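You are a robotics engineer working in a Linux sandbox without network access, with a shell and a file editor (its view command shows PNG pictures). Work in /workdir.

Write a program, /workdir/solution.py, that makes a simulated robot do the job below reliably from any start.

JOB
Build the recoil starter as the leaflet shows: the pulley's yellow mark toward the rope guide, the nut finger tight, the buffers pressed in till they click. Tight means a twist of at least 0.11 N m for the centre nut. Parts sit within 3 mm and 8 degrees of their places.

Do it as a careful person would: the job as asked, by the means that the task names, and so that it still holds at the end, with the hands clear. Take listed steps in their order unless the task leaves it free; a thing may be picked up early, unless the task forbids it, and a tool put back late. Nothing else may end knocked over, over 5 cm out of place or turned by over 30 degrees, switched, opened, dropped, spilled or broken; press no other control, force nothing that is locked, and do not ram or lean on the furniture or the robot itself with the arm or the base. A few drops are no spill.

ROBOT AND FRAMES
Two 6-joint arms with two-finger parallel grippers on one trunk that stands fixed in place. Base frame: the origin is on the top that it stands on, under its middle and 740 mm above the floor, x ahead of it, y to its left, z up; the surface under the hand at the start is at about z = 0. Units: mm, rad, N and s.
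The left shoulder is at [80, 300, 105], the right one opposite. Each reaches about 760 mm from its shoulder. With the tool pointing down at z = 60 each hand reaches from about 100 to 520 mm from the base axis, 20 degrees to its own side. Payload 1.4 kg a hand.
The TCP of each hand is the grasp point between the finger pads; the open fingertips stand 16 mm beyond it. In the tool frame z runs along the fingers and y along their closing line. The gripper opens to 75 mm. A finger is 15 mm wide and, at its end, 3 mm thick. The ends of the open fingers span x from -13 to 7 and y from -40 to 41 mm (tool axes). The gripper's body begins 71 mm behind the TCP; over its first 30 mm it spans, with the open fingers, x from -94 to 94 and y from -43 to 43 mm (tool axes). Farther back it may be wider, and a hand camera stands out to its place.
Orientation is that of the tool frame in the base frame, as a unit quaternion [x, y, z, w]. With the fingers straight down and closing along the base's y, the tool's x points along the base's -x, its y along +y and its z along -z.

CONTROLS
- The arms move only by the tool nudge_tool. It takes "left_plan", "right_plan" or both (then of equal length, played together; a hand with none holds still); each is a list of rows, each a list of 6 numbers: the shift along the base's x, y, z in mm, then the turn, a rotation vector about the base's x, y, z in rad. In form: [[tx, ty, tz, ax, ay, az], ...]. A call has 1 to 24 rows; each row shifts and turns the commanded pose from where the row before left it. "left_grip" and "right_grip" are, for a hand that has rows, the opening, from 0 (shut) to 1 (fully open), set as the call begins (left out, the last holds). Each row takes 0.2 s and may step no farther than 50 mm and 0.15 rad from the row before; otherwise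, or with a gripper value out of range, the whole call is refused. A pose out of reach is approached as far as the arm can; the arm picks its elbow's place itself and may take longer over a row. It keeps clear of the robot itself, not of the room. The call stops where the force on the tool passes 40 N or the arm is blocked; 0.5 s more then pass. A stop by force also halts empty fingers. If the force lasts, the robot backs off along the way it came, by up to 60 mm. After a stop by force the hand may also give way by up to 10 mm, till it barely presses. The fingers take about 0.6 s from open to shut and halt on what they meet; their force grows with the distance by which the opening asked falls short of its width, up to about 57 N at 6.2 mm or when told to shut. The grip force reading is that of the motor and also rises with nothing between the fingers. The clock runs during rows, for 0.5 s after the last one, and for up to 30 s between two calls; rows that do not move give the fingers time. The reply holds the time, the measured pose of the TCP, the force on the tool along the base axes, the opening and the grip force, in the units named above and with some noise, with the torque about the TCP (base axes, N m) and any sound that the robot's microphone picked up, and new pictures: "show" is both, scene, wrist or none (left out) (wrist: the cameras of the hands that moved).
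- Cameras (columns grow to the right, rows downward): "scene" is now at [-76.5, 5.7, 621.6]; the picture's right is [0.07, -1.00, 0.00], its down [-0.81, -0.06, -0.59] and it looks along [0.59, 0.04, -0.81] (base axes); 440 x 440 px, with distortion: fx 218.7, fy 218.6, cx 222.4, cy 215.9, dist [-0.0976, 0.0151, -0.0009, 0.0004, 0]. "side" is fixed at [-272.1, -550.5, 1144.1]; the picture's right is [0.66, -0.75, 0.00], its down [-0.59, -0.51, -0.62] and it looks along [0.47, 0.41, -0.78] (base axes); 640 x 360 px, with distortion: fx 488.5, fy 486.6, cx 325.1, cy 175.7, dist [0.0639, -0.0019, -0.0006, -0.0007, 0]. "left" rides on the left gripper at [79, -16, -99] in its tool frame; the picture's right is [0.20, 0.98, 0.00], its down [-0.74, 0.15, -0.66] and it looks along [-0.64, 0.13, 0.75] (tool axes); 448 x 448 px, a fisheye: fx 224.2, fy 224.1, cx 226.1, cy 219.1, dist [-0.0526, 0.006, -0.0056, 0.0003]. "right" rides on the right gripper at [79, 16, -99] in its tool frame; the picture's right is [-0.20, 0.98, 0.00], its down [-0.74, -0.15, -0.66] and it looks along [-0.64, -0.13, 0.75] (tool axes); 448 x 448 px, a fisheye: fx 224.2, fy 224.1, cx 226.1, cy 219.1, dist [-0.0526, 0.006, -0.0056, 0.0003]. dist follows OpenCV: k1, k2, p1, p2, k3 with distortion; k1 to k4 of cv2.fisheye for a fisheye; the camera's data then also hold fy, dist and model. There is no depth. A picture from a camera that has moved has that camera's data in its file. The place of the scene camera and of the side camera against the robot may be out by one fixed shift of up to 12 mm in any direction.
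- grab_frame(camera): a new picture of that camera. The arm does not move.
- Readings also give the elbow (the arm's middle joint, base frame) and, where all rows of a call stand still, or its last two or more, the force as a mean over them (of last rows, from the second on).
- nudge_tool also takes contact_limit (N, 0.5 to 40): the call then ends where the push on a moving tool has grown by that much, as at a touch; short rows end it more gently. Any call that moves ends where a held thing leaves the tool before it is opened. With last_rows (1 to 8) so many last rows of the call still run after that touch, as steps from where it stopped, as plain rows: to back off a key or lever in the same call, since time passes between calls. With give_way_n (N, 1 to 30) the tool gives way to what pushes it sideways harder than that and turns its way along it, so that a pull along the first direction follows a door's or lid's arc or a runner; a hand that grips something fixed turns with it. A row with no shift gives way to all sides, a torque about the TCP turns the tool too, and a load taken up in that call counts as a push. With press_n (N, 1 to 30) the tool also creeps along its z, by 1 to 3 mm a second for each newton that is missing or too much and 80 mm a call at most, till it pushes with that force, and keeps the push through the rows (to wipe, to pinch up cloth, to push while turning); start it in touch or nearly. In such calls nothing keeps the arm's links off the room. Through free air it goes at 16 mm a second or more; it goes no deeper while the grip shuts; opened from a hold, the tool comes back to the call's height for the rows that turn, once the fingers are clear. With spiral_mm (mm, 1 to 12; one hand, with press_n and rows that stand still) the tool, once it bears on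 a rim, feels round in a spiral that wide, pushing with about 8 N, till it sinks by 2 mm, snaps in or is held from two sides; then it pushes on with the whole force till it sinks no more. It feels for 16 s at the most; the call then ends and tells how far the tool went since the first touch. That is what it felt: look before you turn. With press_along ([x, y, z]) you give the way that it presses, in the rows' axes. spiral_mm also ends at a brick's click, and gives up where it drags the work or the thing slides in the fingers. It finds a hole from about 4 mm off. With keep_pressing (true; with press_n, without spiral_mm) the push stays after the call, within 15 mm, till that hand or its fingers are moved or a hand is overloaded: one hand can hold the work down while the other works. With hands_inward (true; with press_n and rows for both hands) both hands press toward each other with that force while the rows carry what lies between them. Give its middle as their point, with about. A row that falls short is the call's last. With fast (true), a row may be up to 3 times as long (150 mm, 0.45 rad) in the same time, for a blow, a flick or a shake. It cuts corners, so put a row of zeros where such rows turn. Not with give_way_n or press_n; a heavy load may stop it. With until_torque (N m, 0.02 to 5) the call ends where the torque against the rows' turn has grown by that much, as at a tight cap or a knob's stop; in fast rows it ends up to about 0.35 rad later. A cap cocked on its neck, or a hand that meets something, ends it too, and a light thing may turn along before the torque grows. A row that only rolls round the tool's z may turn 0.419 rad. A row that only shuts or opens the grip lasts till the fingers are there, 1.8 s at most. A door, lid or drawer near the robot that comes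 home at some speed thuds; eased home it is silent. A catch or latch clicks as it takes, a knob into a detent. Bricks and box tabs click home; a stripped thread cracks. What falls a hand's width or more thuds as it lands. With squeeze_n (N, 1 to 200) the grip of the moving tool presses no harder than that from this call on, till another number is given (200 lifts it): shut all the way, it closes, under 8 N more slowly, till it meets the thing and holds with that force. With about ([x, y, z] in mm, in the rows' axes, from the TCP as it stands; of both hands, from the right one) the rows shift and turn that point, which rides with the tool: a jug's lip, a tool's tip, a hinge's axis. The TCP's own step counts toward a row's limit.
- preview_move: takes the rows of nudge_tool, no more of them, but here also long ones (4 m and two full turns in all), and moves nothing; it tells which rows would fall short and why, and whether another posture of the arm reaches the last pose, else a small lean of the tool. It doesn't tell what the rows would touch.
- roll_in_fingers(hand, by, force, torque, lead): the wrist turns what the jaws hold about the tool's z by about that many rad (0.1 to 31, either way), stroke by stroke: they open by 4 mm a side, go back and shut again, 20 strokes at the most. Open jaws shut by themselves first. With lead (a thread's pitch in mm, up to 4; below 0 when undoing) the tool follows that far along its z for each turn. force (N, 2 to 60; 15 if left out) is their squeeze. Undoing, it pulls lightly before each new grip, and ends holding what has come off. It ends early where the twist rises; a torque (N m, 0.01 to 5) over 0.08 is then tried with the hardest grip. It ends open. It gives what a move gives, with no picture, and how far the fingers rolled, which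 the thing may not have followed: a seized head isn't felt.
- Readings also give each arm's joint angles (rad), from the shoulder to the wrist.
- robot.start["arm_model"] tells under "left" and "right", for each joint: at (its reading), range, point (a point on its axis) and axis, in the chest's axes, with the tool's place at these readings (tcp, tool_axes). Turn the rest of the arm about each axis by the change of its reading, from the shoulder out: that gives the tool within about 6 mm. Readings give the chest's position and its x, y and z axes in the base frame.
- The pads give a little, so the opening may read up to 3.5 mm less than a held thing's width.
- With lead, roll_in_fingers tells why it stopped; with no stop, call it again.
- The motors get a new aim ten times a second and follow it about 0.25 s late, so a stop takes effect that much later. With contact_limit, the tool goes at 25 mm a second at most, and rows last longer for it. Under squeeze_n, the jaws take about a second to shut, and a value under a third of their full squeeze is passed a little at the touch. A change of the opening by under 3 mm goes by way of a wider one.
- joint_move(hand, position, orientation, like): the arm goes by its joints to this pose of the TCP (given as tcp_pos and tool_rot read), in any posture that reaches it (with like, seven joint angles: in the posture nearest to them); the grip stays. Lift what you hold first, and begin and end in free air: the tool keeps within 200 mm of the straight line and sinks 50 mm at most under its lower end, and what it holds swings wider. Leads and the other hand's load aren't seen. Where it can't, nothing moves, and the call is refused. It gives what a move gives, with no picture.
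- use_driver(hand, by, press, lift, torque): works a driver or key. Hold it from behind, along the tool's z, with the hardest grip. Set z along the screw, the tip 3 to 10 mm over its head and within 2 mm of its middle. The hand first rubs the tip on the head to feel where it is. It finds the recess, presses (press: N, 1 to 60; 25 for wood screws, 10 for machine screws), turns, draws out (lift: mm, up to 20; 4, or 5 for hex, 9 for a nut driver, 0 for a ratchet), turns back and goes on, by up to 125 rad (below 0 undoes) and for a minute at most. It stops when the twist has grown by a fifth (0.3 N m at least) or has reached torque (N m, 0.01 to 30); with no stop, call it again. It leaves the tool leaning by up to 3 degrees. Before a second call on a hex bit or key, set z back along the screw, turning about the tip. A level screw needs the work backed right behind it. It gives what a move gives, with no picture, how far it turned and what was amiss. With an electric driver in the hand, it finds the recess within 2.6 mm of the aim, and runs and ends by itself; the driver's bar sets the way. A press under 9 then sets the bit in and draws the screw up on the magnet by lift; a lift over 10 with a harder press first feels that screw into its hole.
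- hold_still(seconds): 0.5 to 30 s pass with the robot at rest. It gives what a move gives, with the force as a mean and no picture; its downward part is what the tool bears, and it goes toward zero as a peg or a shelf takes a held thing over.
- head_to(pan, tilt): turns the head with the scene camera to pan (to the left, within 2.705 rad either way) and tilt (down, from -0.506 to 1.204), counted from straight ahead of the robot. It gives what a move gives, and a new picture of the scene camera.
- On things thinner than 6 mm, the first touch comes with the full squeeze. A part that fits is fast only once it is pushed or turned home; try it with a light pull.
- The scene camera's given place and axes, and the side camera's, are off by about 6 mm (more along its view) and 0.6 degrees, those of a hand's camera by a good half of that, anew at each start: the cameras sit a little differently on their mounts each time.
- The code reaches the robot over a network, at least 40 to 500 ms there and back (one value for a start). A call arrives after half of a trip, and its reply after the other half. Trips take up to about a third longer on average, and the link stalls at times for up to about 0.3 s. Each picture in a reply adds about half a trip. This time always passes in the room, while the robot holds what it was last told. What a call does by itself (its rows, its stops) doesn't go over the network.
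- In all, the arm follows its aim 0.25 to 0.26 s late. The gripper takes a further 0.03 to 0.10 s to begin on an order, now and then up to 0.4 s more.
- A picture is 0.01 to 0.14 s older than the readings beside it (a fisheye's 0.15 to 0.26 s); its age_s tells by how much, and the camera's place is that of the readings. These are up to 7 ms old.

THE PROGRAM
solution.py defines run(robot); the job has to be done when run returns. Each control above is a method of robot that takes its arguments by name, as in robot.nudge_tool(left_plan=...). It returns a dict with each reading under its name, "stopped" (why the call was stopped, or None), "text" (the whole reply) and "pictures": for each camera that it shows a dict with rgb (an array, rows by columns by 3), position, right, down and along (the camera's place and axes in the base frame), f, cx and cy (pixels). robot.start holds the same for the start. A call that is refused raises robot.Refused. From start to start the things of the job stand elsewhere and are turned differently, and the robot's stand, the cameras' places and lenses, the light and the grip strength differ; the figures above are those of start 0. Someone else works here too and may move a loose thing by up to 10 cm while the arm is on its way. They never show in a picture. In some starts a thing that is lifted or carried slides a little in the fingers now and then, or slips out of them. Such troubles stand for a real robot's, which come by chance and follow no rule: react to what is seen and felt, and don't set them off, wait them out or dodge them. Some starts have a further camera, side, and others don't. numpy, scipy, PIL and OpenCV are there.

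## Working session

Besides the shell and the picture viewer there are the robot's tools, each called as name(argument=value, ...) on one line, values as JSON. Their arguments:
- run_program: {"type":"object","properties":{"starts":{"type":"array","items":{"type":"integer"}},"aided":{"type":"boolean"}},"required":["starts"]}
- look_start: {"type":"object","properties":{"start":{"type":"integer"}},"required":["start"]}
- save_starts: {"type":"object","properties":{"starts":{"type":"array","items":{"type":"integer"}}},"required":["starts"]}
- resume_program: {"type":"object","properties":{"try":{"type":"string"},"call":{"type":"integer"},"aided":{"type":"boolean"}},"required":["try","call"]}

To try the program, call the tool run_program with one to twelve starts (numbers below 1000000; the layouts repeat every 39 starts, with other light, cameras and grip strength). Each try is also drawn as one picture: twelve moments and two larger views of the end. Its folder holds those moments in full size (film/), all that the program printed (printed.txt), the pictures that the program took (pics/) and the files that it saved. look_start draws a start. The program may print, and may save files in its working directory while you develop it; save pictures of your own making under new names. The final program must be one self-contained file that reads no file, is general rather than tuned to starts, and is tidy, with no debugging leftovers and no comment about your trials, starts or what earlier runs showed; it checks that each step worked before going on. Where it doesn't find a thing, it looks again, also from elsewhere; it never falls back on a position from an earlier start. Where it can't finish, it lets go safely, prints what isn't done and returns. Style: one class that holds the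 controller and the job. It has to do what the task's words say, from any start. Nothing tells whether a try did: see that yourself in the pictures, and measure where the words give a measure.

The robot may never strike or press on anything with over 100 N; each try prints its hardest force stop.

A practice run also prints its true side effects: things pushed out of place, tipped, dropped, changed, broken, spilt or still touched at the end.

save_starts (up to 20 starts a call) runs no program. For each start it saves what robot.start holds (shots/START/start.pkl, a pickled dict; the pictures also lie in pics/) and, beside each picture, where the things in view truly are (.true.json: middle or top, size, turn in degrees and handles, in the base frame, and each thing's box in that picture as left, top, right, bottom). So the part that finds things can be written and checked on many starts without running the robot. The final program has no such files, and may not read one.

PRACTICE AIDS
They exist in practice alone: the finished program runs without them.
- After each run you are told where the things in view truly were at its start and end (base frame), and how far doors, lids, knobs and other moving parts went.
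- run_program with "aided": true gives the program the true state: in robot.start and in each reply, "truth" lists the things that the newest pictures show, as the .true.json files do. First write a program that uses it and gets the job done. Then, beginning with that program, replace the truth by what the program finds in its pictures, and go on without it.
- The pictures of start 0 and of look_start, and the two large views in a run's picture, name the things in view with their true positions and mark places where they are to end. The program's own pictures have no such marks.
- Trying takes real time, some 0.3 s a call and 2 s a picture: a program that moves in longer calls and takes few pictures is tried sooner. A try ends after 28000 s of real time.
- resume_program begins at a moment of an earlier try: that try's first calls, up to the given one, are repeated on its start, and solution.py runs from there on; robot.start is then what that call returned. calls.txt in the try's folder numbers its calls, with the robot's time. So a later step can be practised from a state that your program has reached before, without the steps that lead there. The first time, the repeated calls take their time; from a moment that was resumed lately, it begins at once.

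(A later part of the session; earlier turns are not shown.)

run_program(starts=[45,25,28,29,33,36,38,105,30,148,71,133], aided=true)

```text
start 45: the program ran to its end; ended at 3158 s after 1839 calls; force stops 0; side effects: none; picture: runs/045_start45/film.png
truly, at the start (base frame, mm): spring cassette middle [397.0, 282.0, 6.0], turned 149.0 degrees; spring cover disc middle [112.0, 13.0, 19.0], turned -110.0 degrees; rope pulley middle [413.0, -79.0, 13.0], turned 4.0 degrees; pawl middle [168.0, -132.0, 4.0], turned 116.0 degrees; pawl middle [397.0, 4.0, 4.0], turned -55.0 degrees; friction bush middle [312.0, -282.0, 8.0], turned -58.0 degrees; pawl retainer middle [349.0, 47.0, 6.0], turned 98.0 degrees; rope guide middle [351.0, 182.0, 9.0], turned -137.0 degrees; air baffle middle [370.0, -291.0, 8.0], turned -85.0 degrees; centre nut middle [409.0, -184.0, 6.0], turned -156.0 degrees; corner buffer middle [170.0, -186.0, 11.0], turned 175.0 degrees; corner buffer middle [179.0, -478.0, 11.0], turned -174.0 degrees; corner buffer middle [221.0, -203.0, 18.0], turned 127.0 degrees; corner buffer middle [179.0, -70.0, 11.0], turned 137.0 degrees; starter parts board middle [225.0, -335.0, 12.0], turned -90.0 degrees; starter leaflet middle [588.0, -92.0, 133.0], turned -89.0 degrees
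truly, at the end (base frame, mm): spring cassette middle [290.0, -114.0, 28.0], turned -90.0 degrees; spring cover disc middle [290.0, -110.0, 34.0], turned 124.0 degrees; rope pulley middle [290.0, -110.0, 48.0], turned -90.0 degrees; pawl middle [284.0, -94.0, 58.0], turned 101.0 degrees; pawl middle [296.0, -127.0, 58.0], turned -92.0 degrees; friction bush middle [290.0, -110.0, 62.0], turned -116.0 degrees; pawl retainer middle [290.0, -110.0, 73.0], turned -42.0 degrees; rope guide middle [226.0, -110.0, 43.0], turned 90.0 degrees; air baffle middle [290.0, -109.0, 60.0], turned -90.0 degrees; centre nut middle [290.0, -110.0, 85.0], turned 29.0 degrees; corner buffer middle [238.0, -162.0, 56.0], turned -25.0 degrees; corner buffer middle [238.0, -58.0, 56.0], turned -88.0 degrees; corner buffer middle [342.0, -162.0, 56.0], turned 159.0 degrees; corner buffer middle [342.0, -58.0, 56.0], turned 96.0 degrees; starter parts board middle [225.0, -335.0, 12.0], turned -90.0 degrees; cylinder barrel middle [205.0, -578.0, 30.0], turned -90.0 degrees

start 25: the program ran to its end; ended at 1977 s after 1107 calls; force stops 0; side effects: none; picture: runs/045_start25/film.png
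truly, at the start (base frame, mm): spring cassette middle [99.0, 66.0, 6.0], turned -174.0 degrees; spring cover disc middle [232.0, 285.0, 19.0], turned -67.0 degrees; rope pulley middle [199.0, 418.0, 13.0], turned 73.0 degrees; pawl middle [168.0, 31.0, 4.0], turned 64.0 degrees; pawl middle [120.0, -56.0, 4.0], turned -51.0 degrees; friction bush middle [169.0, -240.0, 5.0], turned 89.0 degrees; pawl retainer middle [421.0, 320.0, 6.0], turned -171.0 degrees; rope guide middle [162.0, 146.0, 9.0], turned -95.0 degrees; air baffle middle [488.0, -236.0, 8.0], turned -73.0 degrees; centre nut middle [452.0, -187.0, 9.0], turned -93.0 degrees; corner buffer middle [423.0, 131.0, 11.0], turned -80.0 degrees; corner buffer middle [415.0, -56.0, 11.0], turned 89.0 degrees; corner buffer middle [158.0, 0.0, 11.0], turned 116.0 degrees; corner buffer middle [373.0, -153.0, 11.0], turned -50.0 degrees; base gasket middle [400.0, -410.0, 19.0], turned -90.0 degrees; gasket board middle [400.0, -455.0, 9.0], turned -90.0 degrees
truly, at the end (base frame, mm): spring cassette middle [290.0, 87.0, 28.0], turned -90.0 degrees; spring cover disc middle [290.0, 90.0, 34.0], turned 115.0 degrees; rope pulley middle [290.0, 90.0, 48.0], turned -92.0 degrees; pawl middle [284.0, 107.0, 58.0], turned 88.0 degrees; pawl middle [295.0, 73.0, 58.0], turned -91.0 degrees; friction bush middle [290.0, 90.0, 62.0], turned 96.0 degrees; pawl retainer middle [290.0, 90.0, 73.0], turned 168.0 degrees; rope guide middle [226.0, 90.0, 43.0], turned -89.0 degrees; air baffle middle [290.0, 90.0, 60.0], turned 0.0 degrees; centre nut middle [290.0, 90.0, 85.0], turned 65.0 degrees; corner buffer middle [238.0, 38.0, 56.0], turned 46.0 degrees; corner buffer middle [342.0, 142.0, 56.0], turned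 88.0 degrees; corner buffer middle [238.0, 142.0, 56.0], turned 116.0 degrees; corner buffer middle [342.0, 38.0, 56.0], turned -42.0 degrees; cylinder barrel middle [205.0, -378.0, 30.0], turned -90.0 degrees; new piston middle [200.0, -470.0, 18.0], turned -90.0 degrees

start 28: the program ran to its end; ended at 2230 s after 1203 calls; force stops 0; side effects: none; picture: runs/045_start28/film.png
truly, at the start (base frame, mm): spring cassette middle [132.0, -124.0, 6.0], turned 137.0 degrees; spring cover disc middle [248.0, 14.0, 19.0], turned -118.0 degrees; rope pulley middle [366.0, 136.0, 13.0], turned 107.0 degrees; pawl middle [425.0, -327.0, 4.0], turned 81.0 degrees; pawl middle [331.0, -539.0, 4.0], turned 114.0 degrees; friction bush middle [468.0, -319.0, 5.0], turned -66.0 degrees; pawl retainer middle [134.0, 130.0, 6.0], turned 147.0 degrees; rope guide middle [204.0, 114.0, 9.0], turned -138.0 degrees; air baffle middle [453.0, -441.0, 8.0], turned -92.0 degrees; centre nut middle [245.0, -201.0, 6.0], turned 140.0 degrees; corner buffer middle [229.0, -131.0, 11.0], turned -93.0 degrees; corner buffer middle [256.0, -542.0, 11.0], turned 121.0 degrees; corner buffer middle [111.0, -468.0, 11.0], turned -102.0 degrees; corner buffer middle [476.0, -228.0, 11.0], turned -68.0 degrees; starter parts board middle [275.0, -385.0, 12.0], turned -90.0 degrees; starter leaflet middle [629.0, -99.0, 133.0], turned -86.0 degrees
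truly, at the end (base frame, mm): spring cassette middle [340.0, -164.0, 28.0], turned -90.0 degrees; spring cover disc middle [340.0, -160.0, 34.0], turned 11.0 degrees; rope pulley middle [340.0, -160.0, 48.0], turned -90.0 degrees; pawl middle [346.0, -177.0, 58.0], turned -91.0 degrees; pawl middle [334.0, -144.0, 58.0], turned 92.0 degrees; friction bush middle [340.0, -160.0, 62.0], turned -42.0 degrees; pawl retainer middle [340.0, -160.0, 73.0], turned -67.0 degrees; rope guide middle [276.0, -160.0, 43.0], turned -90.0 degrees; air baffle middle [340.0, -160.0, 60.0], turned 0.0 degrees; centre nut middle [340.0, -160.0, 85.0], turned 135.0 degrees; corner buffer middle [288.0, -212.0, 56.0], turned 79.0 degrees; corner buffer middle [392.0, -212.0, 56.0], turned 19.0 degrees; corner buffer middle [392.0, -108.0, 56.0], turned 165.0 degrees; corner buffer middle [288.0, -108.0, 56.0], turned 149.0 degrees; starter parts board middle [275.0, -385.0, 12.0], turned -90.0 degrees; cylinder barrel middle [255.0, -628.0, 30.0], turned -90.0 degrees

start 29: the program ran to its end; ended at 2018 s after 1009 calls; force stops 0; side effects: none; picture: runs/045_start29/film.png
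truly, at the start (base frame, mm): spring cassette middle [118.0, -46.0, 6.0], turned -8.0 degrees; spring cover disc middle [260.0, 105.0, 19.0], turned -90.0 degrees; rope pulley middle [158.0, 174.0, 13.0], turned 167.0 degrees; pawl middle [475.0, -27.0, 4.0], turned -47.0 degrees; friction bush middle [521.0, -309.0, 5.0], turned -23.0 degrees; pawl retainer middle [191.0, -125.0, 6.0], turned -90.0 degrees; rope guide middle [391.0, 129.0, 9.0], turned 21.0 degrees; air baffle middle [472.0, -392.0, 8.0], turned 70.0 degrees; centre nut middle [437.0, -283.0, 6.0], turned 44.0 degrees; corner buffer middle [231.0, 9.0, 11.0], turned 60.0 degrees; corner buffer middle [503.0, -140.0, 11.0], turned -157.0 degrees; corner buffer middle [258.0, -406.0, 11.0], turned 95.0 degrees; corner buffer middle [231.0, -56.0, 11.0], turned -170.0 degrees; starter parts board middle [275.0, -285.0, 12.0], turned -90.0 degrees; shim board middle [260.0, 105.0, 9.0], turned -90.0 degrees; base gasket middle [450.0, -560.0, 19.0], turned -90.0 degrees
truly, at the end (base frame, mm): spring cassette middle [340.0, -63.0, 28.0], turned -90.0 degrees; spring cover disc middle [340.0, -60.0, 34.0], turned -106.0 degrees; rope pulley middle [340.0, -60.0, 48.0], turned -89.0 degrees; friction bush middle [340.0, -60.0, 62.0], turned 172.0 degrees; pawl retainer middle [340.0, -61.0, 73.0], turned -80.0 degrees; rope guide middle [276.0, -60.0, 43.0], turned -89.0 degrees; air baffle middle [339.0, -60.0, 60.0], turned -180.0 degrees; centre nut middle [340.0, -60.0, 85.0], turned 78.0 degrees; corner buffer middle [392.0, -112.0, 56.0], turned -175.0 degrees; corner buffer middle [288.0, -112.0, 56.0], turned -154.0 degrees; corner buffer middle [288.0, -8.0, 56.0], turned -140.0 degrees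; corner buffer middle [392.0, -8.0, 56.0], turned 65.0 degrees; cylinder barrel middle [255.0, -528.0, 30.0], turned -90.0 degrees; starter parts board middle [275.0, -285.0, 12.0], turned -90.0 degrees; new piston middle [250.0, -620.0, 18.0], turned -90.0 degrees; cylinder head middle [345.0, -615.0, 11.0], turned -90.0 degrees

start 33: the program ran to its end; ended at 1417 s after 734 calls; force stops 0; side effects: none; picture: runs/045_start33/film.png
truly, at the start (base frame, mm): spring cassette middle [104.0, 139.0, 6.0], turned 95.0 degrees; spring cover disc middle [295.0, 235.0, 19.0], turned -88.0 degrees; rope pulley middle [368.0, 417.0, 13.0], turned 118.0 degrees; pawl middle [390.0, -18.0, 4.0], turned -47.0 degrees; pawl middle [222.0, -5.0, 4.0], turned 36.0 degrees; friction bush middle [257.0, 117.0, 5.0], turned -180.0 degrees; pawl retainer middle [183.0, 164.0, 6.0], turned 95.0 degrees; rope guide middle [405.0, 247.0, 9.0], turned 147.0 degrees; air baffle middle [437.0, -148.0, 8.0], turned -87.0 degrees; centre nut middle [194.0, -16.0, 6.0], turned 12.0 degrees; corner buffer middle [455.0, 229.0, 11.0], turned 57.0 degrees; corner buffer middle [387.0, -279.0, 11.0], turned 45.0 degrees; corner buffer middle [178.0, 106.0, 11.0], turned -65.0 degrees; corner buffer middle [217.0, -275.0, 11.0], turned 101.0 degrees; shim board middle [295.0, 235.0, 9.0], turned -88.0 degrees; base gasket middle [450.0, -410.0, 19.0], turned -90.0 degrees
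truly, at the end (base frame, mm): spring cassette middle [340.0, 87.0, 28.0], turned -91.0 degrees; spring cover disc middle [340.0, 90.0, 34.0], turned -43.0 degrees; rope pulley middle [340.0, 90.0, 48.0], turned -90.0 degrees; pawl middle [317.0, -60.0, 4.0], turned -52.0 degrees; pawl middle [346.0, 73.0, 58.0], turned -89.0 degrees; friction bush middle [257.0, 117.0, 5.0], turned -180.0 degrees; pawl retainer middle [183.0, 164.0, 6.0], turned 95.0 degrees; rope guide middle [405.0, 247.0, 9.0], turned 147.0 degrees; air baffle middle [437.0, -148.0, 8.0], turned -87.0 degrees; centre nut middle [194.0, -16.0, 6.0], turned 12.0 degrees; corner buffer middle [455.0, 229.0, 11.0], turned 57.0 degrees; corner buffer middle [387.0, -279.0, 11.0], turned 45.0 degrees; corner buffer middle [178.0, 106.0, 11.0], turned -65.0 degrees; corner buffer middle [217.0, -275.0, 11.0], turned 101.0 degrees; cylinder barrel middle [255.0, -378.0, 30.0], turned -90.0 degrees; new piston middle [250.0, -470.0, 18.0], turned -90.0 degrees
Not finished: there is no way to take the pawl. Still to be fitted: pawl, bush, retainer, nut, guide, baffle, buffer.

start 36: the program ran to its end; ended at 2204 s after 1081 calls; force stops 0; side effects: none; picture: runs/045_start36/film.png
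truly, at the start (base frame, mm): spring cassette middle [378.0, 123.0, 6.0], turned -41.0 degrees; spring cover disc middle [232.0, 135.0, 19.0], turned -125.0 degrees; rope pulley middle [506.0, 225.0, 13.0], turned -135.0 degrees; pawl middle [398.0, -148.0, 4.0], turned -119.0 degrees; pawl middle [277.0, -499.0, 4.0], turned -20.0 degrees; friction bush middle [270.0, -363.0, 23.0], turned 126.0 degrees; pawl retainer middle [148.0, -75.0, 6.0], turned 95.0 degrees; rope guide middle [425.0, -47.0, 9.0], turned -156.0 degrees; air baffle middle [374.0, -363.0, 8.0], turned -7.0 degrees; centre nut middle [394.0, -369.0, 6.0], turned -111.0 degrees; corner buffer middle [312.0, 42.0, 11.0], turned 112.0 degrees; corner buffer middle [144.0, 113.0, 11.0], turned -84.0 degrees; corner buffer middle [125.0, -147.0, 11.0], turned 73.0 degrees; corner buffer middle [125.0, -196.0, 11.0], turned -47.0 degrees; starter parts board middle [225.0, -285.0, 12.0], turned -90.0 degrees; starter leaflet middle [584.0, -138.0, 133.0], turned -94.0 degrees
truly, at the end (base frame, mm): spring cover disc middle [290.0, -60.0, 34.0], turned -155.0 degrees; rope pulley middle [290.0, -60.0, 48.0], turned -88.0 degrees; pawl middle [296.0, -76.0, 58.0], turned -86.0 degrees; pawl middle [283.0, -44.0, 58.0], turned 91.0 degrees; friction bush middle [290.0, -60.0, 62.0], turned 55.0 degrees; pawl retainer middle [290.0, -60.0, 73.0], turned -56.0 degrees; rope guide middle [226.0, -60.0, 43.0], turned -90.0 degrees; air baffle middle [289.0, -60.0, 60.0], turned 0.0 degrees; centre nut middle [290.0, -60.0, 85.0], turned 165.0 degrees; corner buffer middle [342.0, -112.0, 56.0], turned -32.0 degrees; corner buffer middle [342.0, -8.0, 56.0], turned -119.0 degrees; corner buffer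 middle [238.0, -112.0, 56.0], turned -103.0 degrees; corner buffer middle [238.0, -8.0, 56.0], turned 83.0 degrees; cylinder barrel middle [205.0, -528.0, 30.0], turned -90.0 degrees; starter parts board middle [225.0, -285.0, 12.0], turned -90.0 degrees; new piston middle [200.0, -620.0, 18.0], turned -90.0 degrees

start 38: the program ran to its end; ended at 2272 s after 1244 calls; force stops 0; side effects: none; picture: runs/045_start38/film.png
truly, at the start (base frame, mm): spring cassette middle [165.0, -36.0, 6.0], turned 121.0 degrees; spring cover disc middle [286.0, 154.0, 19.0], turned -103.0 degrees; rope pulley middle [318.0, 289.0, 13.0], turned 150.0 degrees; pawl middle [196.0, -99.0, 4.0], turned -171.0 degrees; pawl middle [179.0, -239.0, 4.0], turned -122.0 degrees; friction bush middle [350.0, -339.0, 5.0], turned 147.0 degrees; pawl retainer middle [487.0, 130.0, 6.0], turned -150.0 degrees; rope guide middle [392.0, 164.0, 9.0], turned 29.0 degrees; air baffle middle [462.0, -190.0, 8.0], turned -5.0 degrees; centre nut middle [408.0, -107.0, 6.0], turned 49.0 degrees; corner buffer middle [427.0, -49.0, 11.0], turned -116.0 degrees; corner buffer middle [115.0, -144.0, 11.0], turned -136.0 degrees; corner buffer middle [503.0, -74.0, 11.0], turned -92.0 degrees; corner buffer middle [295.0, -374.0, 11.0], turned -89.0 degrees; starter parts board middle [275.0, -235.0, 12.0], turned -90.0 degrees; shim board middle [286.0, 154.0, 9.0], turned -103.0 degrees
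truly, at the end (base frame, mm): spring cassette middle [340.0, -13.0, 28.0], turned -91.0 degrees; spring cover disc middle [340.0, -10.0, 34.0], turned -39.0 degrees; rope pulley middle [340.0, -10.0, 48.0], turned -89.0 degrees; pawl middle [334.0, 7.0, 58.0], turned 91.0 degrees; pawl middle [346.0, -26.0, 58.0], turned -88.0 degrees; friction bush middle [340.0, -10.0, 62.0], turned 121.0 degrees; pawl retainer middle [340.0, -10.0, 73.0], turned -170.0 degrees; rope guide middle [276.0, -10.0, 43.0], turned -89.0 degrees; air baffle middle [340.0, -9.0, 60.0], turned 0.0 degrees; centre nut middle [340.0, -10.0, 85.0], turned 44.0 degrees; corner buffer middle [392.0, 42.0, 56.0], turned -73.0 degrees; corner buffer middle [288.0, 42.0, 56.0], turned -118.0 degrees; corner buffer middle [288.0, -62.0, 56.0], turned -67.0 degrees; corner buffer middle [392.0, -62.0, 56.0], turned 116.0 degrees; cylinder barrel middle [255.0, -478.0, 30.0], turned -90.0 degrees; new piston middle [250.0, -570.0, 18.0], turned -90.0 degrees

start 105: the program ran to its end; ended at 2875 s after 1487 calls; force stops 0; side effects: none; picture: runs/045_start105/film.png
truly, at the start (base frame, mm): spring cassette middle [254.0, 430.0, 6.0], turned -7.0 degrees; spring cover disc middle [259.0, 254.0, 19.0], turned -125.0 degrees; rope pulley middle [479.0, 161.0, 13.0], turned 6.0 degrees; pawl middle [130.0, 49.0, 4.0], turned -96.0 degrees; pawl middle [189.0, 125.0, 4.0], turned -79.0 degrees; pawl retainer middle [456.0, 327.0, 6.0], turned 119.0 degrees; rope guide middle [162.0, 277.0, 9.0], turned -29.0 degrees; air baffle middle [439.0, -198.0, 13.0], turned 10.0 degrees; centre nut middle [379.0, -156.0, 17.0], turned 136.0 degrees; corner buffer middle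 [463.0, 74.0, 11.0], turned 151.0 degrees; corner buffer middle [199.0, -18.0, 11.0], turned -164.0 degrees; corner buffer middle [400.0, -84.0, 11.0], turned 139.0 degrees; corner buffer middle [33.0, -75.0, 11.0], turned 162.0 degrees; base gasket middle [450.0, -410.0, 19.0], turned -90.0 degrees; shim board middle [259.0, 254.0, 9.0], turned -125.0 degrees; cylinder barrel middle [255.0, -378.0, 30.0], turned -90.0 degrees
truly, at the end (base frame, mm): spring cassette middle [340.0, 87.0, 28.0], turned -90.0 degrees; spring cover disc middle [340.0, 90.0, 34.0], turned 26.0 degrees; rope pulley middle [340.0, 90.0, 48.0], turned -90.0 degrees; pawl middle [334.0, 107.0, 58.0], turned 88.0 degrees; pawl middle [346.0, 73.0, 58.0], turned -90.0 degrees; pawl retainer middle [340.0, 90.0, 73.0], turned -138.0 degrees; rope guide middle [276.0, 90.0, 43.0], turned -89.0 degrees; air baffle middle [340.0, 90.0, 60.0], turned 1.0 degrees; centre nut middle [340.0, 90.0, 85.0], turned -1.0 degrees; corner buffer middle [288.0, 142.0, 56.0], turned -66.0 degrees; corner buffer middle [392.0, 38.0, 56.0], turned 148.0 degrees; corner buffer middle [288.0, 38.0, 56.0], turned 159.0 degrees; corner buffer middle [392.0, 142.0, 56.0], turned 93.0 degrees; cylinder barrel middle [255.0, -378.0, 30.0], turned -90.0 degrees; new piston middle [250.0, -470.0, 18.0], turned -90.0 degrees; piston pin middle [245.0, -542.0, 16.0], turned -90.0 degrees

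start 30: the program ran to its end; ended at 2198 s after 1357 calls; force stops 0; side effects: none; picture: runs/045_start30/film.png
truly, at the start (base frame, mm): spring cassette middle [241.0, 365.0, 6.0], turned -27.0 degrees; spring cover disc middle [368.0, 263.0, 19.0], turned -61.0 degrees; rope pulley middle [416.0, 413.0, 13.0], turned 38.0 degrees; pawl middle [236.0, 3.0, 4.0], turned 139.0 degrees; pawl middle [424.0, -86.0, 4.0], turned 130.0 degrees; friction bush middle [346.0, -129.0, 5.0], turned -52.0 degrees; pawl retainer middle [128.0, 134.0, 6.0], turned 65.0 degrees; rope guide middle [183.0, 197.0, 9.0], turned 19.0 degrees; air baffle middle [443.0, -207.0, 8.0], turned -108.0 degrees; centre nut middle [409.0, -254.0, 10.0], turned 43.0 degrees; corner buffer middle [270.0, 231.0, 11.0], turned 99.0 degrees; corner buffer middle [466.0, 42.0, 11.0], turned 98.0 degrees; corner buffer middle [214.0, 62.0, 11.0], turned -104.0 degrees; corner buffer middle [182.0, -191.0, 11.0], turned 114.0 degrees; shim board middle [368.0, 263.0, 9.0], turned -61.0 degrees; base gasket middle [450.0, -460.0, 19.0], turned -90.0 degrees
truly, at the end (base frame, mm): spring cassette middle [340.0, 37.0, 28.0], turned -91.0 degrees; spring cover disc middle [340.0, 40.0, 34.0], turned 123.0 degrees; rope pulley middle [340.0, 40.0, 48.0], turned -89.0 degrees; pawl middle [333.0, 57.0, 58.0], turned 91.0 degrees; pawl middle [346.0, 24.0, 58.0], turned -85.0 degrees; friction bush middle [340.0, 40.0, 62.0], turned -109.0 degrees; pawl retainer middle [340.0, 40.0, 73.0], turned -57.0 degrees; rope guide middle [276.0, 40.0, 43.0], turned -89.0 degrees; air baffle middle [339.0, 40.0, 60.0], turned -90.0 degrees; centre nut middle [340.0, 40.0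, 85.0], turned -131.0 degrees; corner buffer middle [392.0, 92.0, 56.0], turned 153.0 degrees; corner buffer middle [288.0, 92.0, 56.0], turned 80.0 degrees; corner buffer middle [288.0, -12.0, 56.0], turned -114.0 degrees; corner buffer middle [392.0, -12.0, 56.0], turned -60.0 degrees; cylinder barrel middle [255.0, -428.0, 30.0], turned -90.0 degrees; new piston middle [250.0, -520.0, 18.0], turned -90.0 degrees

start 148: the program ran to its end; ended at 1926 s after 1188 calls; force stops 0; side effects: none; picture: runs/045_start148/film.png
truly, at the start (base frame, mm): spring cassette middle [154.0, 228.0, 6.0], turned 119.0 degrees; spring cover disc middle [126.0, 114.0, 19.0], turned -73.0 degrees; rope pulley middle [326.0, 355.0, 13.0], turned 178.0 degrees; pawl middle [424.0, 47.0, 4.0], turned 1.0 degrees; pawl middle [113.0, -105.0, 4.0], turned -46.0 degrees; friction bush middle [194.0, -89.0, 9.0], turned 0.0 degrees; pawl retainer middle [392.0, -59.0, 6.0], turned -67.0 degrees; rope guide middle [352.0, 187.0, 9.0], turned 112.0 degrees; air baffle middle [394.0, -205.0, 8.0], turned -174.0 degrees; centre nut middle [350.0, -262.0, 8.0], turned 166.0 degrees; corner buffer middle [410.0, -377.0, 11.0], turned 152.0 degrees; corner buffer middle [203.0, -313.0, 11.0], turned -52.0 degrees; corner buffer middle [449.0, -62.0, 11.0], turned 106.0 degrees; corner buffer middle [150.0, -15.0, 11.0], turned 28.0 degrees; base gasket middle [400.0, -460.0, 19.0], turned -90.0 degrees; starter parts board middle [225.0, -185.0, 12.0], turned -90.0 degrees
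truly, at the end (base frame, mm): spring cassette middle [290.0, 37.0, 28.0], turned -90.0 degrees; spring cover disc middle [290.0, 40.0, 34.0], turned 49.0 degrees; rope pulley middle [290.0, 40.0, 48.0], turned -88.0 degrees; pawl middle [296.0, 24.0, 58.0], turned -87.0 degrees; pawl middle [283.0, 57.0, 58.0], turned 92.0 degrees; friction bush middle [290.0, 40.0, 62.0], turned -20.0 degrees; pawl retainer middle [291.0, 40.0, 73.0], turned -60.0 degrees; rope guide middle [226.0, 40.0, 43.0], turned 91.0 degrees; air baffle middle [290.0, 40.0, 60.0], turned 180.0 degrees; centre nut middle [290.0, 40.0, 85.0], turned 124.0 degrees; corner buffer middle [342.0, -12.0, 56.0], turned -2.0 degrees; corner buffer middle [238.0, 92.0, 56.0], turned 67.0 degrees; corner buffer middle [238.0, -12.0, 56.0], turned 146.0 degrees; corner buffer middle [342.0, 92.0, 56.0], turned -177.0 degrees; cylinder barrel middle [205.0, -428.0, 30.0], turned -90.0 degrees; new piston middle [200.0, -520.0, 18.0], turned -90.0 degrees

start 71: the program ran to its end; ended at 2651 s after 1595 calls; force stops 0; side effects: none; picture: runs/045_start71/film.png
truly, at the start (base frame, mm): spring cassette middle [359.0, 345.0, 6.0], turned -44.0 degrees; spring cover disc middle [178.0, 263.0, 19.0], turned -71.0 degrees; rope pulley middle [177.0, 157.0, 13.0], turned 4.0 degrees; pawl middle [141.0, -163.0, 4.0], turned 38.0 degrees; pawl middle [149.0, 48.0, 4.0], turned -92.0 degrees; friction bush middle [478.0, -154.0, 20.0], turned -78.0 degrees; pawl retainer middle [482.0, 404.0, 6.0], turned -98.0 degrees; rope guide middle [196.0, 411.0, 9.0], turned 10.0 degrees; air baffle middle [498.0, -196.0, 8.0], turned 49.0 degrees; centre nut middle [245.0, 41.0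, 7.0], turned 91.0 degrees; corner buffer middle [179.0, -211.0, 11.0], turned 68.0 degrees; corner buffer middle [472.0, -51.0, 11.0], turned 35.0 degrees; corner buffer middle [121.0, -79.0, 11.0], turned -129.0 degrees; corner buffer middle [480.0, 152.0, 11.0], turned -79.0 degrees; base gasket middle [450.0, -360.0, 19.0], turned -90.0 degrees; gasket board middle [450.0, -405.0, 9.0], turned -90.0 degrees
truly, at the end (base frame, mm): spring cassette middle [340.0, 137.0, 28.0], turned -89.0 degrees; spring cover disc middle [340.0, 140.0, 34.0], turned -38.0 degrees; rope pulley middle [340.0, 140.0, 48.0], turned -87.0 degrees; pawl middle [333.0, 156.0, 58.0], turned 93.0 degrees; pawl middle [346.0, 124.0, 58.0], turned -86.0 degrees; friction bush middle [479.0, -154.0, 20.0], turned -71.0 degrees; pawl retainer middle [482.0, 404.0, 6.0], turned -98.0 degrees; rope guide middle [351.0, 89.0, 32.0], turned 31.0 degrees; air baffle middle [498.0, -196.0, 8.0], turned 49.0 degrees; centre nut middle [245.0, 41.0, 7.0], turned 91.0 degrees; corner buffer middle [179.0, -211.0, 11.0], turned 68.0 degrees; corner buffer middle [472.0, -51.0, 11.0], turned 35.0 degrees; corner buffer middle [121.0, -79.0, 11.0], turned -129.0 degrees; corner buffer middle [480.0, 152.0, 11.0], turned -79.0 degrees; new piston middle [250.0, -420.0, 18.0], turned -90.0 degrees; piston pin middle [245.0, -492.0, 16.0], turned -90.0 degrees
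Not finished: something is in the hand's way. Still to be fitted: bush, retainer, nut, guide, baffle, buffer.

start 133: the program ran to its end; ended at 1332 s after 909 calls; force stops 0; side effects: none; picture: runs/045_start133/film.png
truly, at the start (base frame, mm): spring cassette middle [252.0, -187.0, 6.0], turned -128.0 degrees; spring cover disc middle [177.0, -16.0, 19.0], turned -48.0 degrees; rope pulley middle [184.0, 169.0, 13.0], turned 75.0 degrees; pawl middle [330.0, -246.0, 4.0], turned -153.0 degrees; pawl middle [606.0, -379.0, 4.0], turned -94.0 degrees; friction bush middle [557.0, -273.0, 5.0], turned -104.0 degrees; pawl retainer middle [99.0, -92.0, 6.0], turned 176.0 degrees; rope guide middle [249.0, 58.0, 9.0], turned 38.0 degrees; air baffle middle [642.0, -218.0, 8.0], turned -46.0 degrees; centre nut middle [443.0, -399.0, 6.0], turned 72.0 degrees; corner buffer middle [345.0, -401.0, 11.0], turned -112.0 degrees; corner buffer middle [467.0, 39.0, 11.0], turned -152.0 degrees; corner buffer middle [530.0, -97.0, 11.0], turned 133.0 degrees; corner buffer middle [584.0, -338.0, 11.0], turned 95.0 degrees; starter parts board middle [467.0, -290.0, 12.0], turned -45.0 degrees; cylinder barrel middle [624.0, -476.0, 30.0], turned -45.0 degrees
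truly, at the end (base frame, mm): spring cassette middle [356.0, -87.0, 28.0], turned -44.0 degrees; spring cover disc middle [354.0, -85.0, 34.0], turned -15.0 degrees; rope pulley middle [354.0, -85.0, 48.0], turned -45.0 degrees; pawl middle [338.0, -77.0, 58.0], turned 136.0 degrees; pawl middle [370.0, -93.0, 58.0], turned -45.0 degrees; friction bush middle [354.0, -85.0, 62.0], turned -153.0 degrees; pawl retainer middle [99.0, -92.0, 6.0], turned 176.0 degrees; rope guide middle [249.0, 58.0, 9.0], turned 38.0 degrees; air baffle middle [642.0, -218.0, 8.0], turned -46.0 degrees; centre nut middle [443.0, -399.0, 6.0], turned 72.0 degrees; corner buffer middle [345.0, -401.0, 11.0], turned -112.0 degrees; corner buffer middle [467.0, 39.0, 11.0], turned -152.0 degrees; corner buffer middle [530.0, -97.0, 11.0], turned 133.0 degrees; corner buffer middle [568.0, -336.0, 10.0], turned 84.0 degrees; starter parts board middle [467.0, -290.0, 12.0], turned -45.0 degrees; shim board middle [175.0, -18.0, 9.0], turned -48.0 degrees
Not finished: no retainer is to be found. Still to be fitted: retainer, nut, guide, baffle, buffer.
```

```bash
cd /workdir; ./sm 45 | cut -c1-900
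```

```text
25: cas@146:s dis@198:s pul@248:s paw@305:lsls...s bus@543:s ret@594:s<605 retainer has slipped>s nut@676:sW gui@798:s baf@847:s buf@897:sss.s END c1107 p134 left=2  cpu 314.69
28: cas@147:s dis@203:s pul@268:s paw@329:lsls bus@505:s ret@564:s nut@616:sW gui@743:s............<874 guide does not go into its p>s baf@951:s buf@1002:s..sss END c1203 p139 left=2  cpu 291.25
29: cas@145:s dis@204:s pul@264:s paw@325:lsls bus@507:s ret@558:s nut@615:sW gui@734:s baf@781:s buf@829:ssss END c1009 p128 left=2  cpu 260.82
30: cas@148:s<159 cassette has slipped>s dis@236:s pul@287:s paw@340:l<352 missed pawl>lsls<518 pawl has slipped>l<569 missed pawl>XXls bus@755:s ret@810:s nut@859:bs...W gui@1066:s baf@1114:s buf@1166:s.sss END c1357 p156 left=2  cpu 377.93
33: cas@148:s dis@202:s pul@251:s paw@307:l<318 missed pawl>lsls<469 missed pawl>XXX!XXX!XXX!XXX!XXX!XXX!XXX!XXX!XXX!XXX! END c734 p111 left=12  cpu 328.93
36: cas@156:s dis@218:s pul@278:s paw@335:lsls bus@523:s ret@573:s nut@622:sW gui@744:s... baf@831:s buf@885:ssss. END c1081 p133 left=2  cpu 300.31
38: cas@152:s dis@206:s pul@255:s paw@316:lslss pul@504:s bus@550:s ret@598:s nut@652:s<661 hand's way>sW gui@822:s baf@872:s buf@922:ss...s<1061 buffer has slipped>ss END c1244 p158 left=2  cpu 346.49
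45: cas@149:s. dis@218:s pul@276:s paw@330:lsls bus@520:s<531 missed bush>s............<666 bush does not go into its pl>s............<811 bush does not go into its pl>s............<946 bush does not go into its pl>s............<1087 bush does not go into its pl>s............<1228 bush does not go into its pl>s. ret@1316:s nut@1365:sW gui@1488:s. baf@1549:s buf@1595:sssbs... END c1839 p186 left=2  cpu 593.87
71: cas@146:s dis@203:s pul@253:s paw@315:lsls bus@502:bb<580 hand's way>bs<667 bush has slipped>bb<762 missed bush>b<785 hand's way>bbb<1009 bush has slipped>s<1080 hand's way>b<1120 hand's way>bs............<1415 bush does not go into its pl>s<1448 bush has slipped>s........<1583 hand's way> END c1595 p216 left=11  cpu 535.68
105: cas@145:s dis@209:s pul@264:s paw@324:lssls...s pul@568:s baf@721:b bus@768:s ret@818:s nut@919:s...W gui@1090:bs baf@1167:s buf@1217:ssbs<1358 buffer gone>ss END c1487 p192 left=2  cpu 409.30
133: cas@145:s dis@200:s pul@257:s.... paw@354:lsXXXbXl pul@453:s paw@477:ls pul@560:s bus@603:s<706 no retainer is to be found><772 no retainer is to be found><838 no retainer is to be found><904 no retainer is to be found> END c909 p89 left=10  cpu 301.43
148: cas@152:bs dis@234:s pul@286:s paw@339:lslss bus@565:bbs ret@684:s. nut@741:sW gui@855:s. baf@914:s buf@966:s...ss.s. END c1188 p141 left=2  cpu 279.86
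```

```bash
cd /workdir && W=160 ./lg 45 45 500 | grep -v "lower" | head -60
```

```text
[c503] pulley 0.62 [-0.45 0.6 35. 0. 0. -0.27] sd 0.44 [([290,-110,48],-90,0)]
[c508] pulley 0.62 [-0.11 0.17 35. 0. 0. -0.33] sd 0.49 [([290,-110,48],-90,0)]
[c508] located pawl 0.67 [280.92 -92.87 57.29] tilt 0.17 [([284,-93,58],92,0),([296,-127,58],-92,0)]
[c508] misfit pawl [ 0.08 0.42 -0.5 -0.04 -0.16 1.22]
[c508] CK cpu 160
[c517] pulley 0.27 [ 0.01 0.3 35. 0. 0. 0.16] sd 10.65 [([290,-110,48],-90,0)]
[c517] located bush 0.46 [ 306.54 -283.71 8.9 ] tilt 0.74 [([312,-282,8],-58,0)]
[c517] misfit bush [ 19.95 -173.34 -53.9 -0.72 -0.17 0.14]
[c520] plan bush 4.00 [('r',0,'b',2,[0,0,61],31.8),('r',1,'s',2,[0,0,-92],31.8)]
[c525] hover 0.46 130 [ 0.54 1.36 0.06 0.04 -0.03 -0.07]
[c529] gripped 22.30 31.60 [ 0.52 1.25 -0.46 -0.4 -0.07 -0.26]
[c531] TROUBLE the fingers have missed the bush
[c533] CK cpu 194
[c542] pulley 0.44 [-0.06 0.6 35. 0. 0. 0.72] sd 6.37 [([290,-110,48],-90,0)]
[c542] located bush 0.47 [ 306.04 -284.16 8.44] tilt 0.20 [([311,-283,8],-61,0)]
[c542] misfit bush [ 19.45 -173.74 -54.36 -0.14 -0.14 -1.22]
[c545] plan bush 3.90 [('r',0,'b',2,[0,0,-85],31.8),('r',1,'s',2,[0,0,-92],31.8)]
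[c549] pulley 0.58 [-0.09 0.58 35. 0. 0. 0.49] sd 6.56 [([290,-110,48],-90,0)]
[c549] hover 0.56 130 [-0.78 -0.14 -0.02 0.03 -0.01 0.11]
[c553] gripped 21.00 28.70 [ 0.74 -0.52 0.6 -0.14 0.03 -0.35]
[c558] pulley 0.28 [ -0.23 0.89 35. 0. 0. 105.72] sd 1.29 [([290,-110,48],-90,0)]
[c558] in hand 0.35 126 [-1.56 -0.55 -0.7 -0.41 1.02 -0.02] gap 21.20
[c562] insert bush 0.00 0.00 33.60
[c571] insert bush 1.30 0.00 33.38
[c574] pulley 0.29 [-0.25 1.05 35. 0. 0. 0.11] sd 0.59 [([290,-110,48],-90,0)]
[c574] in hand 0.41 121 [-0.21 -0.66 -0.36 -0.24 -0.43 0.04] gap 21.00
[c580] insert bush -0.65 1.13 33.73
[c589] insert bush -0.65 -1.13 33.71
[c592] pulley 0.28 [-0.3 1.08 35. 0. 0. 0.35] sd 0.74 [([290,-110,48],-90,0)]
[c592] in hand 0.43 111 [ 0.09 -0.28 -0.06 0.02 0.07 0.05] gap 21.00
[c598] insert bush 0.65 1.13 33.65
[c607] insert bush -1.30 0.00 33.88
[c610] pulley 0.31 [-0.26 1.11 35. 0. 0. 0.33] sd 0.60 [([290,-110,48],-90,0)]
[c610] in hand 0.47 112 [ 0.06 -0.11 -0.05 -0.04 -0.72 0.05] gap 21.00
[c614] insert bush 0.65 -1.13 33.76
[c621] insert bush 2.60 0.00 33.82
[c624] pulley 0.30 [-0.29 1.11 35. 0. 0. 0.41] sd 0.65 [([290,-110,48],-90,0)]
[c624] in hand 0.42 110 [-0.02 -0.08 -0.04 0.02 -0.18 0.04] gap 21.00
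[c630] insert bush -1.30 2.25 34.12
[c639] insert bush -1.30 -2.25 34.25
[c642] pulley 0.28 [-0.29 1.09 35. 0. 0. 0.42] sd 0.72 [([290,-110,48],-90,0)]
[c642] in hand 0.47 111 [0.15 0.04 0.17 0.28 0.87 0.01] gap 21.00
[c647] insert bush 1.30 2.25 33.83
[c655] insert bush -2.60 0.00 33.98
[c658] pulley 0.27 [-0.3 1.1 35. 0. 0. 0.56] sd 0.73 [([290,-110,48],-90,0)]
[c658] in hand 0.42 110 [ 0.08 -0.04 0.11 0.12 0.75 0.02] gap 20.90
[c665] insert bush 1.30 -2.25 33.71
[c666] TROUBLE the bush does not go into its place
[c674] CK cpu 236
[c683] located bush 0.45 [ 308.64 -283.84 8.23] tilt 0.12 [([313,-283,8],-72,0)]
[c683] misfit bush [ 22.03 -173.4 -54.57 0.06 0.11 -1.43]
[c686] plan bush 3.40 [('r',0,'b',2,[0,0,-86],31.8),('r',1,'s',2,[0,0,71],31.8)]
[c691] hover 0.43 130 [-1.24 -1.12 0.01 0.01 -0. -0.09]
[c696] gripped 21.30 31.40 [-0.36 -0.38 -0.07 -0.06 0.01 -0.1 ]
[c703] pulley 0.30 [ 0.11 0.19 35. 0. 0. 0.25] sd 0.60 [([290,-110,48],-90,0)]
[c703] in hand 0.21 128 [ 0.79 -0.32 0.09 -0.3 -0.72 0.03] gap 21.30
[c707] insert bush 0.00 0.00 34.40
[c713] insert bush 1.30 0.00 34.01
[c716] pulley 0.30 [ 0.12 0.05 35. 0. 0. 0.07] sd 0.57 [([290,-110,48],-90,0)]
[c716] in hand 0.24 128 [ 0.28 -0.41 -0.17 -0.41 -0.6 0.02] gap 21.30
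```

```bash
cd /workdir && cat tools/hv.py | head -20; grep -a "in hand\|hover\|located" runs/045_start45/log.txt | awk -F'[c ]' '$2>519 && $2<1330' | cut -c1-140 | awk 'NR<8 || /located|hover/' 
```

```text
# ./py tools/hv.py RUN START call...   crops round the fingertips
from rv import *
r,s=int(sys.argv[1]),int(sys.argv[2]); C=[int(c) for c in sys.argv[3:]]; half=float(os.environ.get('H',45)); n=int(os.environ.get('N',250))
ims=[]
for v in views(r,s,min(C),max(C)):
    if v.call in C or len(C)==2:
        c=pixels(v,carry(v.tool,[0,0,float(os.environ.get('Z',16))])); k=n/2/half
        im=cv2.warpAffine(v.rgb,np.array([[k,0,n/2-k*c[0]],[0,k,n/2-k*c[1]]]),(n,n),flags=cv2.INTER_CUBIC)
        im=np.ascontiguousarray((255*(im/255.)**0.75).astype(np.uint8)); cv2.putText(im,str(v.call),(3,14),0,0.5,(255,255,0)); ims.append(im)
while len(ims)>5 and len(ims)%5: ims.append(0*ims[0])
Image.fromarray(np.vstack([np.hstack(ims[i:i+5]) for i in range(0,len(ims),5)])).save('v/a.png')
[c525 p76 t913] hover 0.46 130 [ 0.54  1.36  0.06  0.04 -0.03 -0.07]
[c542 p78 t940] located bush 0.47 [ 306.04 -284.16    8.44] tilt 0.20 [([311.0, -283.0, 8.0], -61.0, 0)]
[c549 p79 t978] hover 0.56 130 [-0.78 -0.14 -0.02  0.03 -0.01  0.11]
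[c558 p80 t994] in hand 0.35 126 [-1.56 -0.55 -0.7  -0.41  1.02 -0.02] gap 21.20
[c574 p81 t1012] in hand 0.41 121 [-0.21 -0.66 -0.36 -0.24 -0.43  0.04] gap 21.00
[c592 p82 t1032] in hand 0.43 111 [ 0.09 -0.28 -0.06  0.02  0.07  0.05] gap 21.00
[c610 p83 t1052] in hand 0.47 112 [ 0.06 -0.11 -0.05 -0.04 -0.72  0.05] gap 21.00
[c683 p88 t1141] located bush 0.45 [ 308.64 -283.84    8.23] tilt 0.12 [([313.0, -283.0, 8.0], -72.0, 0)]
[c691 p89 t1184] hover 0.43 130 [-1.24 -1.12  0.01  0.01 -0.   -0.09]
[c835 p98 t1374] located bush 0.46 [ 310.92 -282.69    7.69] tilt 0.41 [([316.0, -281.0, 8.0], -72.0, 0)]
[c842 p99 t1409] hover 0.55 122 [-1.38 -0.65 -0.01  0.02  0.01 -0.07]
[c966 p108 t1575] located bush 0.48 [ 311.08 -280.66    8.7 ] tilt 2.73 [([316.0, -279.0, 8.0], -69.0, 0)]
[c974 p109 t1612] hover 0.40 139 [-1.27  0.16  0.   -0.    0.01 -0.12]
[c1106 p118 t1774] located bush 0.45 [ 311.55 -279.34    8.54] tilt 0.17 [([316.0, -278.0, 8.0], -69.0, 0)]
[c1113 p119 t1800] hover 0.55 122 [-0.81 -0.73 -0.02  0.03  0.03 -0.1 ]
[c1249 p128 t1980] located bush 0.47 [ 312.08 -279.67    8.98] tilt 0.02 [([317.0, -278.0, 8.0], -66.0, 0)]
[c1256 p129 t2014] hover 0.45 116 [-0.11 -0.89 -0.04 -0.01  0.02 -0.02]
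[c1298 p133 t2070] located bush 0.37 [ 286.03 -110.13   63.49] tilt 0.07 [([290.0, -110.0, 62.0], -116.0, 0)]
[c1311 p135 t2106] located retainer 0.66 [348.49  45.91   5.51] tilt 1.04 [([349.0, 47.0, 6.0], 98.0, 0)]
[c1321 p136 t2125] hover 0.43 143 [-1.24  0.47  0.02 -0.07 -0.09  0.03]
```

```bash
cd /workdir && N=300 H=38 ./py tools/hv.py 45 45 525 549 558 574 592 658 691 703 716 842; W=160 ./lg 45 45 1240 | head -42; grep -a "gripped" runs/045_start{25,28,29,30,36}/log.txt | awk '$5>17&&$5<23 {print $5}' | tr '\n' ' '
```

```text
[c1240] CK cpu 353
[c1244] pulley 0.47 [-0.19 0.55 35. 0. 0. 2.56] sd 5.45 [([290,-110,48],-90,0)]
[c1249] located bush 0.47 [ 312.08 -279.67 8.98] tilt 0.02 [([317,-278,8],-66,0)]
[c1249] misfit bush [ 25.48 -169.24 -53.82 -0.01 -0.02 3.69]
[c1252] plan bush 5.70 [('r',0,'b',4,[24,-1,-2],31.8),('r',1,'s',4,[-1,-24,-92],31.8)]
[c1256] pulley 0.52 [-0.33 0.7 35. 0. 0. 1.01] sd 5.80 [([290,-110,48],-90,0)]
[c1256] hover 0.45 116 [-0.11 -0.89 -0.04 -0.01 0.02 -0.02]
[c1260] gripped 17.70 31.60 [-0.32 -0.3 1.22 -0.36 0.44 -0.37]
[c1265] pulley 0.57 [-0.31 0.75 35. 0. 0. -0.4 ] sd 0.46 [([290,-110,48],-90,0)]
[c1265] in hand 0.29 74 [-1.64 0.14 -0.5 0.03 0.35 -0.03] gap 17.70
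[c1270] lower 27.74 [ 0.29 0.21 27.03 -0.07 0.14 -0.48] [-0.6,0,-0.1] None
[c1271] lower 21.03 [-0.68 0.04 20.84 -0.07 0.14 -0.48] [0.5,-0.1,0.7] None
[c1272] lower 14.84 [-0.48 -0.73 14.44 -0.07 0.14 -0.48] [-0.4,0.3,-0.2] None
[c1273] lower 8.44 [ 0.43 -0.32 7.94 -0.05 0.13 -0.59] [0.1,0.9,0.5] None
[c1274] lower 1.94 [ 0.58 0.19 6.66 -0.11 0.04 -0.47] [0.4,0.4,5.1] None
[c1275] lower 0.66 [ 1.11 -0.22 6.59 -0.18 -0.05 -0.36] [-0.2,1.1,5.6] None
[c1276] lower -2.41 [ 0.88 0.55 5.98 -0.03 -0.21 -0.16] [-0.3,0.3,10.6] None
[c1276] insert bush 0.00 0.00 5.98
[c1279] pulley 0.57 [-0.21 0.63 35. 0. 0. -1.08] sd 0.48 [([290,-110,48],-90,0)]
[c1279] in hand 0.49 64 [-0.9 -0.11 -0.37 -0.3 -0.5 0.32] gap 17.70
[c1284] lower 1.97 [ 0.41 -0.59 2.43 -0.49 -0.57 -0.38] [1.1,-1.3,1.8] None
[c1285] lower -3.57 [ 0.15 -0.8 1.46 -0.51 -0.69 -0.48] [1.7,0.3,6.2] None
[c1286] lower -7.54 [ 0.26 -0.76 1.14 -0.43 -0.71 -0.35] [-0.3,-0.2,8.1] None
[c1286] insert bush 0.00 0.00 1.14
[c1289] CK cpu 380
[c1293] pulley 0.59 [-0.52 0.6 35. 0. 0. -0.57] sd 0.44 [([290,-110,48],-90,0)]
[c1298] pulley 0.59 [-0.2 0.16 35. 0. 0. 0.14] sd 0.49 [([290,-110,48],-90,0)]
[c1298] astray bush 0.40 [ 286.16 -110.36 62.96] 11.50
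[c1298] located bush 0.37 [ 286.03 -110.13 63.49] tilt 0.07 [([290,-110,62],-116,0)]
[c1298] misfit bush [-0.58 0.31 0.69 0.03 0.06 0.26]
[c1298] CK cpu 390
[c1311] pulley 0.67 [ 0.01 0.72 35. 0. 0. -0.67] sd 3.08 [([290,-110,48],-90,0)]
[c1311] located retainer 0.66 [348.49 45.91 5.51] tilt 1.04 [([349,47,6],98,0)]
[c1311] misfit retainer [ 61.79 156.37 -67.79 0.27 1. 3.35]
[c1316] plan retainer 3.30 [('r',0,'b',2,[0,0,97],33),('r',1,'s',2,[0,0,-22],33)]
[c1321] pulley 0.39 [ 0.39 0.68 35. 0. 0. 0.05] sd 4.09 [([290,-110,48],-90,0)]
[c1321] hover 0.43 143 [-1.24 0.47 0.02 -0.07 -0.09 0.03]
[c1325] gripped 20.70 31.60 [-0.44 2.14 -1.25 -0.62 0.46 -0.54]
[c1331] pulley 0.65 [-0.33 0.48 35. 0. 0. -0.26] sd 0.46 [([290,-110,48],-90,0)]
[c1331] in hand 0.47 122 [ 0.17 0.11 0.32 -0.33 0.49 0.02] gap 20.70
[c1334] lower 19.16 [-0.6 -0.06 18.96 -0.4 0.06 -0.19] [0.9,1.5,0.5] None
[c1335] lower 12.96 [-0.55 -0.23 12.96 -0.38 -0.05 -0.19] [0.3,1.1,-0.2] None
19.00 20.70 21.00 17.30 17.60 17.60 17.80 18.40 19.60 17.40 17.40 17.70 17.60 18.70 20.80 17.50 17.80 17.70 17.60 19.00 21.00 17.70 17.40 17.50 17.70 17.80 20.90 17.50 17.70 17.70 17.50 
```

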